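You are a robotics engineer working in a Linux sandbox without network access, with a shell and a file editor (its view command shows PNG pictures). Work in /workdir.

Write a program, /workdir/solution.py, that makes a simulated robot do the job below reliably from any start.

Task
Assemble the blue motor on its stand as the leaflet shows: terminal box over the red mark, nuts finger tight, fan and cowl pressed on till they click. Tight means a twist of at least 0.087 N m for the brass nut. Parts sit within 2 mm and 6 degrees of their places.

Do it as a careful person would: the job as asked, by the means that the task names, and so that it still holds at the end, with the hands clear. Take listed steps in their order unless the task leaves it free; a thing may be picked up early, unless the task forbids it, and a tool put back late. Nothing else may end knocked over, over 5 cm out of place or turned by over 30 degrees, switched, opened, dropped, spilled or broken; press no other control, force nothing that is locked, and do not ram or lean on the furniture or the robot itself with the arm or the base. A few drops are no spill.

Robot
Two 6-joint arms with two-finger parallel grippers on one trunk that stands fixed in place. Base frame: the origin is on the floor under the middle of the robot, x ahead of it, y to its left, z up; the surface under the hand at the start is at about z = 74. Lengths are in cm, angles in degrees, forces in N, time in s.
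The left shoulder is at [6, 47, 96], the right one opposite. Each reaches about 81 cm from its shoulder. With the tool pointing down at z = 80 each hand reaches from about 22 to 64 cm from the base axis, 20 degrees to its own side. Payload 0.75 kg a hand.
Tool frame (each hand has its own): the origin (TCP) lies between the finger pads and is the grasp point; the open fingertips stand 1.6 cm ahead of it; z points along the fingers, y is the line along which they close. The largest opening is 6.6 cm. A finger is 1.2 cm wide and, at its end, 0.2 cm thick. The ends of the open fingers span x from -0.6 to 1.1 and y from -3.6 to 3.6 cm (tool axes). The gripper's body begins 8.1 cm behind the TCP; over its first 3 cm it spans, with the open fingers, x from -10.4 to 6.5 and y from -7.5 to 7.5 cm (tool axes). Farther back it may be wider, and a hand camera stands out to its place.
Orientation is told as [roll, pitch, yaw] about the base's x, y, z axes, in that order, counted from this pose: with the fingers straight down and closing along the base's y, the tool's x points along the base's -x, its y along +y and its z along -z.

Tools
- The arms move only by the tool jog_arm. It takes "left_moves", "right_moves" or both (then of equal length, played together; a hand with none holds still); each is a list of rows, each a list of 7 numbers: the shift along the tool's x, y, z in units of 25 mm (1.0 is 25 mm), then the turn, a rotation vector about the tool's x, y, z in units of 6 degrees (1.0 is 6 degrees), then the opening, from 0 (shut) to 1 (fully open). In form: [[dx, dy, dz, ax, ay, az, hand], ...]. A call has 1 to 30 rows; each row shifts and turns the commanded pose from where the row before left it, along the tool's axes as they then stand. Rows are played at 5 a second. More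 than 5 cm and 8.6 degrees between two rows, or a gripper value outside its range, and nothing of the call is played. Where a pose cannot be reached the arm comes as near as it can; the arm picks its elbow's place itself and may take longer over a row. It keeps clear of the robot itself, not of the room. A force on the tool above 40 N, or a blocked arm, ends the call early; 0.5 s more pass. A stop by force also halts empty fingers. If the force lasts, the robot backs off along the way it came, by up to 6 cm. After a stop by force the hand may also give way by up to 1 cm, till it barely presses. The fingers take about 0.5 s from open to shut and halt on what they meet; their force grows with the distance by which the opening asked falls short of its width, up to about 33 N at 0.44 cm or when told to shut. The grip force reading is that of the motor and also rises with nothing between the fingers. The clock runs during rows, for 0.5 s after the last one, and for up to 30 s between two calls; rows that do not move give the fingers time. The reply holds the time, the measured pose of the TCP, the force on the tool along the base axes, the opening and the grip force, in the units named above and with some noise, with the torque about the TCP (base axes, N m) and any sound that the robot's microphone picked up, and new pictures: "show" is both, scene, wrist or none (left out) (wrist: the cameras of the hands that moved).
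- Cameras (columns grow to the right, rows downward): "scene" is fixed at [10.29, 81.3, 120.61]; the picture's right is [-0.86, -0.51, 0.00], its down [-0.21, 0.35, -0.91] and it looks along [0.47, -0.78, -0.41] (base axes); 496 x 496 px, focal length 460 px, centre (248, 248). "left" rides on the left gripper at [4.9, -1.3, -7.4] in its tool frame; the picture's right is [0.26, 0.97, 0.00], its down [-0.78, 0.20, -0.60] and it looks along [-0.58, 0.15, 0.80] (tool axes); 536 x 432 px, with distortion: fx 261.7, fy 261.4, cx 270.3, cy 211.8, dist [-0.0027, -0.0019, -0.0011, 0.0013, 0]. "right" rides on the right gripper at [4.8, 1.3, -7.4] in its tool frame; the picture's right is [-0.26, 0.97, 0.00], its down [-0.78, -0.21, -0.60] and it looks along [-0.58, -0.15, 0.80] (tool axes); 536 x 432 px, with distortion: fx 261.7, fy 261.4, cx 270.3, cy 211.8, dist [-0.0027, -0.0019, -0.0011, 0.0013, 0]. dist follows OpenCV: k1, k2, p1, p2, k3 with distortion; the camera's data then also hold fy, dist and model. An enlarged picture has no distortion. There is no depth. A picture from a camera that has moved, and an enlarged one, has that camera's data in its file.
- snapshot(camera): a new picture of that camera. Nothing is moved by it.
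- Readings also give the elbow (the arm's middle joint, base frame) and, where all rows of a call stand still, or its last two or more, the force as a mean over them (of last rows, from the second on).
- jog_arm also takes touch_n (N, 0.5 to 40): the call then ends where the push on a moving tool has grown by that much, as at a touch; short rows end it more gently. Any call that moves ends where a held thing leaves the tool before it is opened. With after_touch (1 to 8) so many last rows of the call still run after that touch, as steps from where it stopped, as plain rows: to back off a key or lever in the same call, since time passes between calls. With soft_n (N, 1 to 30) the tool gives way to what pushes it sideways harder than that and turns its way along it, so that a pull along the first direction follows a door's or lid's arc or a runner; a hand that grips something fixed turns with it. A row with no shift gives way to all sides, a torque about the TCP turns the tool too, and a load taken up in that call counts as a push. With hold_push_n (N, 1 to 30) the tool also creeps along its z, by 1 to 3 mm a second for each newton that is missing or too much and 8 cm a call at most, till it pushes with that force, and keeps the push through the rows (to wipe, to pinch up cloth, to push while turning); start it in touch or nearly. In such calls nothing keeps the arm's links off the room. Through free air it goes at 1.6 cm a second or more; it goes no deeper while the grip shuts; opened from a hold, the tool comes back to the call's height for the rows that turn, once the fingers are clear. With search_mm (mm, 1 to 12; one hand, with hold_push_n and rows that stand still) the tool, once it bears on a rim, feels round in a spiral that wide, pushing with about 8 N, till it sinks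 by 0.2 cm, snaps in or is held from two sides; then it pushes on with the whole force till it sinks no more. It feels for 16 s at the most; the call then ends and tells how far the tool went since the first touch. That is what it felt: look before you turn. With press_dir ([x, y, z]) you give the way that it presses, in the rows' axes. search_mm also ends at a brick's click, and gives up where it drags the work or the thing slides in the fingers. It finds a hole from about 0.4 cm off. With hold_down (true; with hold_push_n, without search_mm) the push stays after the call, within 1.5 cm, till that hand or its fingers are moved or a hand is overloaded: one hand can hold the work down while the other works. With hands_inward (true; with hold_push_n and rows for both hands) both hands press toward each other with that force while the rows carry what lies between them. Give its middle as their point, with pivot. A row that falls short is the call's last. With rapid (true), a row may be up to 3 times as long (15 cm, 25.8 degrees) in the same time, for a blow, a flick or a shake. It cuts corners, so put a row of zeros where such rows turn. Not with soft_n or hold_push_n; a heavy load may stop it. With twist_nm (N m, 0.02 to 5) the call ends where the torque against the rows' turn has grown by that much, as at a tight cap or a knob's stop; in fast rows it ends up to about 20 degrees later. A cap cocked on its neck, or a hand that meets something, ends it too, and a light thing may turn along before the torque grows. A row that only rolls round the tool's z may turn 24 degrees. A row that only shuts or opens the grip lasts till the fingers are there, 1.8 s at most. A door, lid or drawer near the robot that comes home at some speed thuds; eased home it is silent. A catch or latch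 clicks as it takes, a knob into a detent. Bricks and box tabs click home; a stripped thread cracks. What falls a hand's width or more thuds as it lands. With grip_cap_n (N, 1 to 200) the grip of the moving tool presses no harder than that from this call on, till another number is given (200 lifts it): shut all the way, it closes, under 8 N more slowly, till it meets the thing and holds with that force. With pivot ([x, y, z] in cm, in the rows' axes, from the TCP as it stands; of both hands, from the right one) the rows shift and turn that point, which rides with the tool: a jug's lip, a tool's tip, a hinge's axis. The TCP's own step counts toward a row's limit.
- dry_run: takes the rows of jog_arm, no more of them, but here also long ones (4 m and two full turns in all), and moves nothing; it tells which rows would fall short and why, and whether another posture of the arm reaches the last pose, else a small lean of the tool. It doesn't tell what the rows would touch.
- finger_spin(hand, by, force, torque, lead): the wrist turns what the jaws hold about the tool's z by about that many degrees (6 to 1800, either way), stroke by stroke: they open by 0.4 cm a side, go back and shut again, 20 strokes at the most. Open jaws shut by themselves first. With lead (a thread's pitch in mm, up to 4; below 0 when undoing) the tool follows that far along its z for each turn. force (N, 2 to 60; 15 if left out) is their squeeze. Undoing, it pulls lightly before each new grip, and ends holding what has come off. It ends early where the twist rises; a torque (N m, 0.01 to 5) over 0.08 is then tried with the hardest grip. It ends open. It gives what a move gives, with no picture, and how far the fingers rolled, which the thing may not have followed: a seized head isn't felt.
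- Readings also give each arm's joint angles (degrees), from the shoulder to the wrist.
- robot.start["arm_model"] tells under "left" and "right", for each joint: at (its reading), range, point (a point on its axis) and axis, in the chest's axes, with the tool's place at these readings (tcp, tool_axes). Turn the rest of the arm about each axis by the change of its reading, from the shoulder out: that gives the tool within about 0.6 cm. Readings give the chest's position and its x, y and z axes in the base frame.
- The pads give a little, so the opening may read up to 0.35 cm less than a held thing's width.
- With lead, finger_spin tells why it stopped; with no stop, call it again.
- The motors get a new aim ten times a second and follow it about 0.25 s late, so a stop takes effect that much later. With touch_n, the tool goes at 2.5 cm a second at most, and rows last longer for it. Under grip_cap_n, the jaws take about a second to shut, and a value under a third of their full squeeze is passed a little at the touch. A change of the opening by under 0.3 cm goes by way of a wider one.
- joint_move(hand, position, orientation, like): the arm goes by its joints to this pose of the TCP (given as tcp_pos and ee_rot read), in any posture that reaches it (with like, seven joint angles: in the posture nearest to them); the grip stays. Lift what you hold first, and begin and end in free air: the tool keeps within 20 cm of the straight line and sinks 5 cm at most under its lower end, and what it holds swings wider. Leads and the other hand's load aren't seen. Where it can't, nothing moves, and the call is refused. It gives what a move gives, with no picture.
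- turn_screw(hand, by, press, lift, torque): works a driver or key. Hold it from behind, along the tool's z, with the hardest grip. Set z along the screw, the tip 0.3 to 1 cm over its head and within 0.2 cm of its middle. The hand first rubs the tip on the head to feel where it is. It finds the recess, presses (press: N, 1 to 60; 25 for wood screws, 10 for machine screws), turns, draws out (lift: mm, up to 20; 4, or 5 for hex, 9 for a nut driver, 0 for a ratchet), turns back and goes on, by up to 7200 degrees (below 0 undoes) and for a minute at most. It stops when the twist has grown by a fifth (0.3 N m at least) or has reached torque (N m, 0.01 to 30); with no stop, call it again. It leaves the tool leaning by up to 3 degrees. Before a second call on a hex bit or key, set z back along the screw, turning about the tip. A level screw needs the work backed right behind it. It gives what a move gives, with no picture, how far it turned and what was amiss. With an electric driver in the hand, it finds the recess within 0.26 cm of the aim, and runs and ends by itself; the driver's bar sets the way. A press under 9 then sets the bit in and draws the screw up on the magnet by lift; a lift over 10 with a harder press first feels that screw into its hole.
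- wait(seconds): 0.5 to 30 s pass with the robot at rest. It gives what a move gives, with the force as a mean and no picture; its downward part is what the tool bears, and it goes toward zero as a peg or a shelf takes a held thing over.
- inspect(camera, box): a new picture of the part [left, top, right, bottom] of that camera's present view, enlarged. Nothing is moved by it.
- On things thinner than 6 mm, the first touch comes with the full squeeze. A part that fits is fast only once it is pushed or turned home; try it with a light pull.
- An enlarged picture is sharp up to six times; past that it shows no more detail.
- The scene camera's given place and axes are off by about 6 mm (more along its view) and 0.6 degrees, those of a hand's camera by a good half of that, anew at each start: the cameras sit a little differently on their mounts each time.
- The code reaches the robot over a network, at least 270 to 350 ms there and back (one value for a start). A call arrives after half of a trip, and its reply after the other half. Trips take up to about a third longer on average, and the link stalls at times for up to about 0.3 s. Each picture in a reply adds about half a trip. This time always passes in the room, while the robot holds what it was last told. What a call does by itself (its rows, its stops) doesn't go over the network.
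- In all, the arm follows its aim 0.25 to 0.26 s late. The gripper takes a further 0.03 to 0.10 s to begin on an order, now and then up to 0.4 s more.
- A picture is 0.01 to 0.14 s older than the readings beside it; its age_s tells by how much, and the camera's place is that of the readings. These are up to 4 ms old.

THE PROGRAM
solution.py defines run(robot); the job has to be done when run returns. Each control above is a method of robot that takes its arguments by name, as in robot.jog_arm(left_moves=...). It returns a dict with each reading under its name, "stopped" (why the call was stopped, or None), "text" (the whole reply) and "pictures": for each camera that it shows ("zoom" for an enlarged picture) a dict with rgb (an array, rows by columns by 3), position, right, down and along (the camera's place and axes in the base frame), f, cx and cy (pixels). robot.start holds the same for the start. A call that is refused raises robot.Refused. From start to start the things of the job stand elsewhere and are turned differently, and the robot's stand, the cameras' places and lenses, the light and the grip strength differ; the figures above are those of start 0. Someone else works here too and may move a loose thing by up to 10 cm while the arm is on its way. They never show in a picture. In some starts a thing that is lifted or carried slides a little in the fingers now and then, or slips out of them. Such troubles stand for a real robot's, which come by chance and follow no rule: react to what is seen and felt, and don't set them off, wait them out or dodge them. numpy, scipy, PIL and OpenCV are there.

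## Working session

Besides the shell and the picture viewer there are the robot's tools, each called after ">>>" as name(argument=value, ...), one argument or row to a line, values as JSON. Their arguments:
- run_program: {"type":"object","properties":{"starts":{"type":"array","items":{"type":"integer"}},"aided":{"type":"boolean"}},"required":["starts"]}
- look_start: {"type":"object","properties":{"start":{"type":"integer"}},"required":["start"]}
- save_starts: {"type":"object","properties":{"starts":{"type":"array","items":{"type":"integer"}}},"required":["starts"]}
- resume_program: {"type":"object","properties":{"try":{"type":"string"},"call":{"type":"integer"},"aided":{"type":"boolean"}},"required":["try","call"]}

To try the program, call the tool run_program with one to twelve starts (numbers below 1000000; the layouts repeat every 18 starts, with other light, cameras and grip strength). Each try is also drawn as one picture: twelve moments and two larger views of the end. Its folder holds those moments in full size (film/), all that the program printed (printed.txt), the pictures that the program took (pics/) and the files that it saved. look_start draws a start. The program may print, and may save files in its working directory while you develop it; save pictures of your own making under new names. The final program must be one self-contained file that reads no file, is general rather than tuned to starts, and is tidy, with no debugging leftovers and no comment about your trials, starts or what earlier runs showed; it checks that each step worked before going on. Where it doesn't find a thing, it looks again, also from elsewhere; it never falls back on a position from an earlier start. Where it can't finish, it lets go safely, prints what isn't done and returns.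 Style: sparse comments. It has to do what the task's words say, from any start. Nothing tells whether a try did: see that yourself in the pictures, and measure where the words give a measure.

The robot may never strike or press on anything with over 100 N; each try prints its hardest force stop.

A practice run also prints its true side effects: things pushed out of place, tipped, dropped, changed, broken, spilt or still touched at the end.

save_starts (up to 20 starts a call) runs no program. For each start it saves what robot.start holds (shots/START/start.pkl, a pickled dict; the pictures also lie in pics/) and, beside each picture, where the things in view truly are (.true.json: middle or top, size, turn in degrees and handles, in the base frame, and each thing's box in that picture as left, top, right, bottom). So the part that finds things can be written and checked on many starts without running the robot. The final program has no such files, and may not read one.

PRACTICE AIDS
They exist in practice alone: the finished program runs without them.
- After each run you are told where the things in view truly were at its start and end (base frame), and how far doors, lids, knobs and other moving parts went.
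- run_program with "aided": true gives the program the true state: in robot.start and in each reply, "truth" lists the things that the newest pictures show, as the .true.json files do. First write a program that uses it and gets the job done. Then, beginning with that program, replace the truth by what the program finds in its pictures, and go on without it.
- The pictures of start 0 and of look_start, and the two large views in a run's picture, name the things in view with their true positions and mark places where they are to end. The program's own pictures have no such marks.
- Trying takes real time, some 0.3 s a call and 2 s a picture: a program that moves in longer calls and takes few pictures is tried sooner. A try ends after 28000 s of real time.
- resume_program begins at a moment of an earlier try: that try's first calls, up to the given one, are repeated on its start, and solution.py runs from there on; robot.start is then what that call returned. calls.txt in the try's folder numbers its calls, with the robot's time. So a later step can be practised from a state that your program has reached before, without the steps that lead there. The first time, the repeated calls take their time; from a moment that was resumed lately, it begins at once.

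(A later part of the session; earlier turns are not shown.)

>>> run_program(
  starts=[325,326,328,330,332,333,335,338,341],
)

```text
start 325: the program ran to its end; ended at 1879 s after 1000 calls; force stops 0; side effects: none; picture: runs/069_start325/film.png
truly, at the start (base frame, cm): rotor middle [56.7, 37.6, 76.0], turned -174.0 degrees; spacer ring middle [32.7, 34.1, 75.9], turned -88.0 degrees; ball bearing middle [32.6, 28.1, 75.4], turned -88.0 degrees; ball bearing middle [32.8, 22.1, 75.4], turned -88.0 degrees; stator middle [56.3, -22.5, 77.3], turned -91.0 degrees; end shield middle [40.0, -12.8, 75.1], turned 5.0 degrees; run capacitor middle [32.2, 2.2, 76.6], turned 110.0 degrees; tie rod washer middle [36.5, 35.5, 76.0], turned -88.0 degrees; tie rod washer middle [36.7, 30.7, 76.0], turned -88.0 degrees; tie rod washer middle [36.9, 25.9, 76.0], turned -88.0 degrees; tie rod washer middle [37.1, 21.1, 76.0], turned -88.0 degrees; cooling fan middle [45.2, 35.8, 75.0], turned -70.0 degrees; fan cowl middle [35.9, -28.2, 76.1], turned -7.0 degrees; brass nut middle [28.5, 34.2, 75.5], turned 42.0 degrees; brass nut middle [28.7, 30.4, 75.5], turned -71.0 degrees; brass nut middle [28.9, 25.6, 75.5], turned -54.0 degrees
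truly, at the end (base frame, cm): rotor middle [44.6, 3.0, 81.5], turned 103.0 degrees; spacer ring middle [44.6, 3.0, 78.3], turned -101.0 degrees; ball bearing middle [44.6, 3.0, 78.9], turned -97.0 degrees; ball bearing middle [44.6, 3.0, 84.9], turned -90.0 degrees; stator middle [43.8, 1.5, 81.4], turned -90.0 degrees; end shield middle [44.7, 3.0, 85.4], turned 0.0 degrees; run capacitor middle [44.6, -2.8, 82.2], turned 155.0 degrees; tie rod washer middle [40.9, -0.8, 85.4], turned -115.0 degrees; tie rod washer middle [48.2, -0.7, 85.4], turned -49.0 degrees; tie rod washer middle [40.8, 6.6, 85.4], turned -115.0 degrees; tie rod washer middle [48.3, 6.6, 85.4], turned -94.0 degrees; cooling fan middle [44.6, 3.0, 87.6], turned -101.0 degrees; fan cowl middle [44.7, 3.0, 87.4], turned 30.0 degrees; brass nut middle [48.3, 6.6, 86.0], turned 70.0 degrees; brass nut middle [48.3, -0.8, 86.0], turned 19.0 degrees; brass nut middle [40.9, 6.7, 86.0], turned -75.0 degrees
Setback at part 6: the end shield is no longer where it was.
The motor is assembled.

start 326: the program ran to its end; ended at 1764 s after 975 calls; force stops 0; side effects: none; picture: runs/069_start326/film.png
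truly, at the start (base frame, cm): rotor middle [61.2, 18.2, 80.7], turned 150.0 degrees; spacer ring middle [38.6, 44.7, 75.9], turned -94.0 degrees; ball bearing middle [37.9, 38.7, 75.4], turned -94.0 degrees; ball bearing middle [37.5, 32.7, 75.4], turned -94.0 degrees; stator middle [52.6, -5.6, 77.3], turned -154.0 degrees; end shield middle [34.8, 6.3, 75.1], turned 174.0 degrees; run capacitor middle [32.6, -9.1, 76.6], turned 153.0 degrees; tie rod washer middle [42.5, 45.7, 76.0], turned -94.0 degrees; tie rod washer middle [42.2, 40.9, 76.0], turned -94.0 degrees; tie rod washer middle [41.9, 36.1, 76.0], turned -94.0 degrees; tie rod washer middle [41.6, 31.3, 76.0], turned -94.0 degrees; cooling fan middle [54.5, 41.7, 75.0], turned -59.0 degrees; fan cowl middle [56.1, -22.9, 76.1], turned -41.0 degrees; brass nut middle [34.5, 46.2, 75.5], turned -94.0 degrees; brass nut middle [34.2, 41.4, 75.5], turned -77.0 degrees; brass nut middle [33.9, 36.6, 75.5], turned -60.0 degrees
truly, at the end (base frame, cm): rotor middle [49.6, 13.1, 81.5], turned 145.0 degrees; ball bearing middle [49.6, 13.1, 78.9], turned -89.0 degrees; stator middle [48.8, 11.6, 81.4], turned -90.0 degrees; end shield middle [49.6, 13.0, 85.4], turned -180.0 degrees; run capacitor middle [49.7, 7.2, 82.2], turned -101.0 degrees; tie rod washer middle [53.3, 9.3, 85.4], turned -116.0 degrees; tie rod washer middle [45.9, 9.4, 85.4], turned -113.0 degrees; fan cowl middle [49.6, 13.0, 87.4], turned 0.0 degrees; brass nut middle [45.9, 9.3, 86.0], turned -145.0 degrees; brass nut middle [45.9, 16.7, 86.0], turned -120.0 degrees; brass nut middle [53.3, 16.7, 86.0], turned -54.0 degrees; brass nut middle [53.3, 9.3, 86.0], turned -102.0 degrees; new brush unit middle [36.5, -43.8, 75.6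], turned -82.0 degrees; new brush unit middle [36.5, -48.2, 75.6], turned -90.0 degrees; peg board middle [38.1, 38.7, 75.2], turned -94.0 degrees; spares tray middle [36.6, -46.0, 74.4], turned -86.0 degrees
The motor is assembled.

start 328: the program ran to its end; ended at 1812 s after 932 calls; force stops 0; side effects: none; picture: runs/069_start328/film.png
truly, at the start (base frame, cm): rotor middle [45.7, 30.3, 80.7], turned -137.0 degrees; spacer ring middle [32.2, 43.7, 75.9], turned -78.0 degrees; ball bearing middle [33.0, 37.7, 75.4], turned -78.0 degrees; ball bearing middle [34.2, 31.8, 75.4], turned -78.0 degrees; stator middle [45.7, -6.6, 77.3], turned 56.0 degrees; end shield middle [28.5, 10.2, 75.1], turned -34.0 degrees; run capacitor middle [28.4, -4.9, 76.6], turned 180.0 degrees; tie rod washer middle [35.7, 45.6, 76.0], turned -78.0 degrees; tie rod washer middle [36.7, 40.9, 76.0], turned -78.0 degrees; tie rod washer middle [37.6, 36.2, 76.0], turned -78.0 degrees; tie rod washer middle [38.6, 31.5, 76.0], turned -78.0 degrees; cooling fan middle [51.1, 41.8, 75.0], turned -102.0 degrees; fan cowl middle [54.4, -25.3, 76.1], turned -66.0 degrees; brass nut middle [27.9, 44.0, 75.5], turned -78.0 degrees; brass nut middle [28.8, 39.3, 75.5], turned -61.0 degrees; brass nut middle [29.8, 34.6, 75.5], turned -44.0 degrees
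truly, at the end (base frame, cm): rotor middle [44.6, 12.9, 81.5], turned -167.0 degrees; ball bearing middle [44.6, 12.9, 78.9], turned -91.0 degrees; stator middle [43.7, 11.5, 81.4], turned -90.0 degrees; end shield middle [44.6, 12.9, 85.4], turned 0.0 degrees; run capacitor middle [44.6, 7.1, 82.2], turned -11.0 degrees; tie rod washer middle [48.2, 16.7, 85.4], turned -113.0 degrees; fan cowl middle [44.6, 12.9, 87.4], turned -17.0 degrees; brass nut middle [40.9, 16.7, 86.0], turned -134.0 degrees; brass nut middle [40.9, 9.3, 86.0], turned -71.0 degrees; brass nut middle [48.3, 16.6, 86.0], turned 7.0 degrees; new brush unit middle [31.5, -43.8, 75.6], turned -82.0 degrees; new brush unit middle [31.5, -48.2, 75.6], turned -90.0 degrees; peg board middle [33.2, 37.7, 75.2], turned -79.0 degrees; spares tray middle [31.6, -46.0, 74.4], turned -86.0 degrees; rotor block middle [53.6, 28.0, 76.6], turned -90.0 degrees; motor flange middle [44.6, 13.0, 81.8], turned -90.0 degrees
The motor is assembled.

start 330: the program ran to its end; ended at 714 s after 350 calls; force stops 0; side effects: none; picture: runs/069_start330/film.png
truly, at the start (base frame, cm): rotor middle [52.5, 21.7, 80.7], turned 71.0 degrees; spacer ring middle [42.0, 42.7, 75.9], turned -94.0 degrees; ball bearing middle [41.2, 36.7, 75.4], turned -94.0 degrees; ball bearing middle [40.8, 30.7, 75.4], turned -94.0 degrees; stator middle [55.9, -17.2, 77.3], turned 142.0 degrees; end shield middle [36.5, -7.2, 75.1], turned 10.0 degrees; run capacitor middle [31.0, 32.5, 76.6], turned 56.0 degrees; tie rod washer middle [45.9, 43.6, 76.0], turned -94.0 degrees; tie rod washer middle [45.5, 38.8, 76.0], turned -94.0 degrees; tie rod washer middle [45.2, 34.0, 76.0], turned -94.0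 degrees; tie rod washer middle [44.9, 29.2, 76.0], turned -94.0 degrees; cooling fan middle [54.9, 46.9, 75.0], turned -89.0 degrees; fan cowl middle [33.7, -18.5, 76.1], turned -96.0 degrees; brass nut middle [37.9, 44.1, 75.5], turned -94.0 degrees; brass nut middle [37.6, 39.4, 75.5], turned -77.0 degrees; brass nut middle [37.2, 34.6, 75.5], turned -60.0 degrees
truly, at the end (base frame, cm): rotor middle [49.7, 13.0, 81.5], turned 67.0 degrees; ball bearing middle [41.2, 36.7, 75.4], turned -94.0 degrees; stator middle [48.8, 11.6, 81.4], turned -90.0 degrees; end shield middle [32.9, 19.7, 75.1], turned 16.0 degrees; run capacitor middle [31.0, 32.5, 76.6], turned 56.0 degrees; tie rod washer middle [45.9, 43.6, 76.0], turned -94.0 degrees; tie rod washer middle [45.5, 38.8, 76.0], turned -94.0 degrees; tie rod washer middle [45.2, 34.0, 76.0], turned -94.0 degrees; tie rod washer middle [44.9, 29.2, 76.0], turned -94.0 degrees; cooling fan middle [54.9, 46.9, 75.0], turned -89.0 degrees; fan cowl middle [33.7, -18.5, 76.1], turned -96.0 degrees; brass nut middle [37.9, 44.1, 75.5], turned -94.0 degrees; brass nut middle [37.6, 39.4, 75.5], turned -77.0 degrees; brass nut middle [37.2, 34.6, 75.5], turned -60.0 degrees; brass nut middle [36.9, 29.8, 75.5], turned -43.0 degrees; new brush unit middle [36.5, -43.8, 75.6], turned -82.0 degrees
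Setback at part 4: the stator has slipped.
Setback at part 4: the stator was not found.
Setback at part 4: the stator was not found.
Stopped: the stator was not found. Not done: stator, bearing, end shield, washer, washer, washer, washer, nut, nut, nut, nut, fan, cowl, capacitor

start 332: the program ran to its end; ended at 1824 s after 982 calls; force stops 0; side effects: none; picture: runs/069_start332/film.png
truly, at the start (base frame, cm): rotor middle [57.0, 8.4, 80.7], turned -150.0 degrees; spacer ring middle [38.6, 38.9, 75.9], turned -102.0 degrees; ball bearing middle [37.0, 33.2, 75.4], turned -102.0 degrees; ball bearing middle [35.7, 27.3, 75.4], turned -102.0 degrees; stator middle [55.6, -14.9, 77.3], turned 82.0 degrees; end shield middle [41.8, -10.0, 75.1], turned 115.0 degrees; run capacitor middle [34.5, 18.9, 76.6], turned 34.0 degrees; tie rod washer middle [42.6, 39.3, 76.0], turned -102.0 degrees; tie rod washer middle [41.6, 34.6, 76.0], turned -102.0 degrees; tie rod washer middle [40.6, 29.9, 76.0], turned -102.0 degrees; tie rod washer middle [39.6, 25.2, 76.0], turned -102.0 degrees; cooling fan middle [52.4, 38.7, 75.0], turned -77.0 degrees; fan cowl middle [35.1, -24.8, 76.1], turned -125.0 degrees; brass nut middle [34.8, 41.0, 75.5], turned -102.0 degrees; brass nut middle [33.8, 36.3, 75.5], turned -85.0 degrees; brass nut middle [32.8, 31.6, 75.5], turned -68.0 degrees
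truly, at the end (base frame, cm): ball bearing middle [44.6, 8.1, 78.9], turned -120.0 degrees; stator middle [43.8, 6.6, 81.4], turned -90.0 degrees; end shield middle [44.6, 8.0, 85.4], turned 180.0 degrees; run capacitor middle [44.7, 2.2, 82.2], turned 5.0 degrees; tie rod washer middle [40.9, 4.3, 85.4], turned 164.0 degrees; tie rod washer middle [48.3, 4.4, 85.4], turned -116.0 degrees; tie rod washer middle [48.2, 11.7, 85.4], turned -115.0 degrees; fan cowl middle [44.6, 8.0, 87.4], turned -81.0 degrees; brass nut middle [48.3, 4.3, 86.0], turned -101.0 degrees; brass nut middle [40.9, 11.7, 86.0], turned -137.0 degrees; brass nut middle [40.9, 4.3, 86.0], turned -73.0 degrees; brass nut middle [48.3, 11.7, 86.0], turned -72.0 degrees; new brush unit middle [31.5, -48.8, 75.6], turned -82.0 degrees; peg board middle [37.2, 33.1, 75.2], turned -102.0 degrees; new brush unit middle [31.5, -53.2, 75.6], turned -90.0 degrees; spares tray middle [31.6, -51.0, 74.4], turned -86.0 degrees
The motor is assembled.

start 333: the program ran to its end; ended at 1911 s after 1017 calls; force stops 0; side effects: none; picture: runs/069_start333/film.png
truly, at the start (base frame, cm): rotor middle [53.3, -3.0, 80.7], turned 71.0 degrees; spacer ring middle [31.4, 33.9, 75.9], turned -85.0 degrees; ball bearing middle [31.5, 27.9, 75.4], turned -85.0 degrees; ball bearing middle [32.0, 21.9, 75.4], turned -85.0 degrees; stator middle [46.1, -21.3, 77.3], turned -143.0 degrees; end shield middle [29.2, -5.6, 75.1], turned 35.0 degrees; run capacitor middle [34.7, 4.1, 76.6], turned -177.0 degrees; tie rod washer middle [35.0, 35.4, 76.0], turned -85.0 degrees; tie rod washer middle [35.5, 30.7, 76.0], turned -85.0 degrees; tie rod washer middle [35.9, 25.9, 76.0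], turned -85.0 degrees; tie rod washer middle [36.3, 21.1, 76.0], turned -85.0 degrees; cooling fan middle [44.1, 29.0, 75.0], turned -79.0 degrees; fan cowl middle [29.1, -22.0, 76.1], turned -159.0 degrees; brass nut middle [27.1, 34.7, 75.5], turned -85.0 degrees; brass nut middle [27.1, 30.7, 75.5], turned -124.0 degrees; brass nut middle [27.9, 25.2, 75.5], turned -51.0 degrees
truly, at the end (base frame, cm): rotor middle [44.6, 3.0, 81.5], turned 81.0 degrees; spacer ring middle [44.5, 3.0, 78.3], turned -149.0 degrees; ball bearing middle [44.6, 3.0, 84.9], turned -93.0 degrees; ball bearing middle [44.6, 3.0, 78.9], turned -90.0 degrees; stator middle [43.8, 1.5, 81.4], turned -90.0 degrees; end shield middle [44.6, 3.0, 85.4], turned 90.0 degrees; run capacitor middle [44.6, -2.8, 82.2], turned -117.0 degrees; tie rod washer middle [40.9, -0.7, 85.4], turned -100.0 degrees; tie rod washer middle [48.2, -0.7, 85.4], turned -38.0 degrees; tie rod washer middle [40.9, 6.7, 85.4], turned -125.0 degrees; tie rod washer middle [48.3, 6.6, 85.4], turned -93.0 degrees; cooling fan middle [44.6, 3.0, 87.6], turned -94.0 degrees; fan cowl middle [44.6, 3.0, 87.4], turned -139.0 degrees; brass nut middle [40.9, 6.7, 86.0], turned -73.0 degrees; brass nut middle [48.3, -0.7, 86.0], turned -174.0 degrees; brass nut middle [48.3, 6.7, 86.0], turned -22.0 degrees
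The motor is assembled.

start 335: the program ran to its end; ended at 630 s after 316 calls; force stops 0; side effects: mo stator on the floor; picture: runs/069_start335/film.png
truly, at the start (base frame, cm): rotor middle [52.2, 33.8, 80.7], turned -65.0 degrees; spacer ring middle [40.5, 41.8, 75.9], turned -106.0 degrees; ball bearing middle [38.4, 36.2, 75.4], turned -106.0 degrees; ball bearing middle [36.8, 30.4, 75.4], turned -106.0 degrees; stator middle [56.9, 1.2, 77.3], turned 175.0 degrees; end shield middle [36.4, 0.0, 75.1], turned -41.0 degrees; run capacitor middle [45.3, -16.6, 76.6], turned -115.0 degrees; tie rod washer middle [44.5, 41.9, 76.0], turned -106.0 degrees; tie rod washer middle [43.2, 37.3, 76.0], turned -106.0 degrees; tie rod washer middle [41.8, 32.7, 76.0], turned -106.0 degrees; tie rod washer middle [40.4, 28.1, 76.0], turned -106.0 degrees; cooling fan middle [65.3, 43.3, 75.0], turned -92.0 degrees; fan cowl middle [54.6, -16.1, 76.1], turned -11.0 degrees; brass nut middle [36.8, 44.2, 75.5], turned -106.0 degrees; brass nut middle [35.5, 39.6, 75.5], turned -89.0 degrees; brass nut middle [34.1, 35.0, 75.5], turned -72.0 degrees
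truly, at the end (base frame, cm): rotor middle [49.7, 12.9, 81.5], turned -73.0 degrees; ball bearing middle [38.5, 36.2, 75.4], turned -107.0 degrees; stator middle [71.8, -6.1, 3.3], turned 68.0 degrees; end shield middle [32.6, -19.1, 75.1], turned -60.0 degrees; run capacitor middle [45.3, -16.6, 76.6], turned -115.0 degrees; tie rod washer middle [44.6, 41.9, 76.0], turned -107.0 degrees; tie rod washer middle [43.2, 37.3, 76.0], turned -106.0 degrees; cooling fan middle [65.3, 43.3, 75.0], turned -92.0 degrees; fan cowl middle [54.6, -16.1, 76.1], turned -11.0 degrees; brass nut middle [36.9, 44.2, 75.5], turned -107.0 degrees; brass nut middle [35.5, 39.6, 75.5], turned -90.0 degrees; brass nut middle [34.2, 35.0, 75.5], turned -73.0 degrees; brass nut middle [32.8, 30.4, 75.5], turned -56.0 degrees; new brush unit middle [36.5, -43.8, 75.6], turned -82.0 degrees; new brush unit middle [36.5, -48.2, 75.6], turned -90.0 degrees; spares tray middle [36.6, -46.0, 74.4], turned -86.0 degrees
Setback at part 4: the stator has slipped.
Setback at part 4: the stator was not found.
Setback at part 4: the stator was not found.
Stopped: the stator was not found. Not done: stator, bearing, end shield, washer, washer, washer, washer, nut, nut, nut, nut, fan, cowl, capacitor

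start 338: the program ran to its end; ended at 1806 s after 997 calls; force stops 0; side effects: none; picture: runs/069_start338/film.png
truly, at the start (base frame, cm): rotor middle [45.0, 6.0, 80.7], turned 24.0 degrees; spacer ring middle [33.1, 22.4, 75.9], turned -86.0 degrees; ball bearing middle [33.1, 16.4, 75.4], turned -86.0 degrees; ball bearing middle [33.8, 7.6, 75.4], turned 83.0 degrees; stator middle [54.6, -24.5, 77.3], turned 173.0 degrees; end shield middle [33.9, -22.0, 75.1], turned -71.0 degrees; run capacitor middle [57.1, -8.7, 76.6], turned 97.0 degrees; tie rod washer middle [36.8, 23.9, 76.0], turned -86.0 degrees; tie rod washer middle [37.1, 19.1, 76.0], turned -86.0 degrees; tie rod washer middle [37.4, 14.3, 76.0], turned -86.0 degrees; tie rod washer middle [37.8, 9.5, 76.0], turned -86.0 degrees; cooling fan middle [55.3, 22.8, 75.0], turned -123.0 degrees; fan cowl middle [44.1, -40.6, 76.1], turned -140.0 degrees; brass nut middle [28.8, 23.3, 75.5], turned -86.0 degrees; brass nut middle [28.4, 19.7, 75.5], turned -106.0 degrees; brass nut middle [28.8, 12.3, 75.5], turned 113.0 degrees
truly, at the end (base frame, cm): rotor middle [44.5, -7.0, 81.5], turned 12.0 degrees; spacer ring middle [44.6, -7.0, 78.3], turned -159.0 degrees; ball bearing middle [44.6, -6.9, 84.9], turned -94.0 degrees; ball bearing middle [44.6, -7.0, 78.9], turned 63.0 degrees; stator middle [43.7, -8.4, 81.4], turned -91.0 degrees; end shield middle [44.6, -6.9, 85.4], turned -91.0 degrees; run capacitor middle [44.5, -12.7, 82.2], turned 84.0 degrees; tie rod washer middle [40.8, -10.6, 85.4], turned -6.0 degrees; tie rod washer middle [48.2, -10.7, 85.4], turned 169.0 degrees; tie rod washer middle [40.9, -3.2, 85.4], turned -103.0 degrees; tie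 rod washer middle [48.3, -3.3, 85.4], turned -108.0 degrees; cooling fan middle [44.5, -7.0, 87.6], turned 179.0 degrees; fan cowl middle [44.6, -6.9, 87.4], turned -110.0 degrees; brass nut middle [48.3, -10.7, 86.0], turned -154.0 degrees; brass nut middle [40.9, -3.3, 86.0], turned -2.0 degrees; brass nut middle [48.3, -3.3, 86.0], turned 116.0 degrees
Setback at part 14: the nut is no longer where it was.
Setback at part 14: the nut has been moved.
The motor is assembled.

start 341: the program ran to its end; ended at 1959 s after 998 calls; force stops 0; side effects: none; picture: runs/069_start341/film.png
truly, at the start (base frame, cm): rotor middle [54.4, 22.0, 80.7], turned -133.0 degrees; spacer ring middle [42.5, 42.8, 75.9], turned -105.0 degrees; ball bearing middle [40.6, 37.1, 75.4], turned -105.0 degrees; ball bearing middle [39.0, 31.3, 75.4], turned -105.0 degrees; stator middle [55.9, -5.0, 77.3], turned -124.0 degrees; end shield middle [34.7, 9.7, 75.1], turned -24.0 degrees; run capacitor middle [28.2, 28.2, 76.6], turned 114.0 degrees; tie rod washer middle [46.5, 43.0, 76.0], turned -105.0 degrees; tie rod washer middle [45.2, 38.3, 76.0], turned -105.0 degrees; tie rod washer middle [44.0, 33.7, 76.0], turned -105.0 degrees; tie rod washer middle [42.7, 29.1, 76.0], turned -105.0 degrees; cooling fan middle [63.4, 41.8, 75.0], turned -74.0 degrees; fan cowl middle [39.8, -16.2, 76.1], turned 148.0 degrees; brass nut middle [39.2, 46.2, 75.5], turned -131.0 degrees; brass nut middle [37.4, 43.3, 75.5], turned -84.0 degrees; brass nut middle [36.3, 35.8, 75.5], turned -71.0 degrees
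truly, at the end (base frame, cm): stator middle [48.8, 11.5, 81.4], turned -90.0 degrees; end shield middle [49.7, 13.0, 85.4], turned 0.0 degrees; run capacitor middle [49.7, 7.2, 82.2], turned 121.0 degrees; tie rod washer middle [53.3, 9.3, 85.4], turned -159.0 degrees; tie rod washer middle [46.0, 16.8, 85.4], turned -161.0 degrees; tie rod washer middle [45.9, 9.3, 85.4], turned -116.0 degrees; fan cowl middle [49.7, 13.0, 87.4], turned -165.0 degrees; brass nut middle [53.3, 16.7, 86.0], turned -172.0 degrees; brass nut middle [45.9, 9.3, 86.0], turned -131.0 degrees; brass nut middle [53.3, 9.3, 86.0], turned 37.0 degrees; brass nut middle [45.9, 16.7, 86.0], turned -73.0 degrees; new brush unit middle [36.5, -43.8, 75.6], turned -82.0 degrees; new brush unit middle [36.5, -48.2, 75.6], turned -90.0 degrees; spares tray middle [36.6, -46.0, 74.4], turned -86.0 degrees; peg board middle [40.8, 37.0, 75.2], turned -105.0 degrees; rotor block middle [58.6, 28.0, 76.6], turned -90.0 degrees
The motor is assembled.
```

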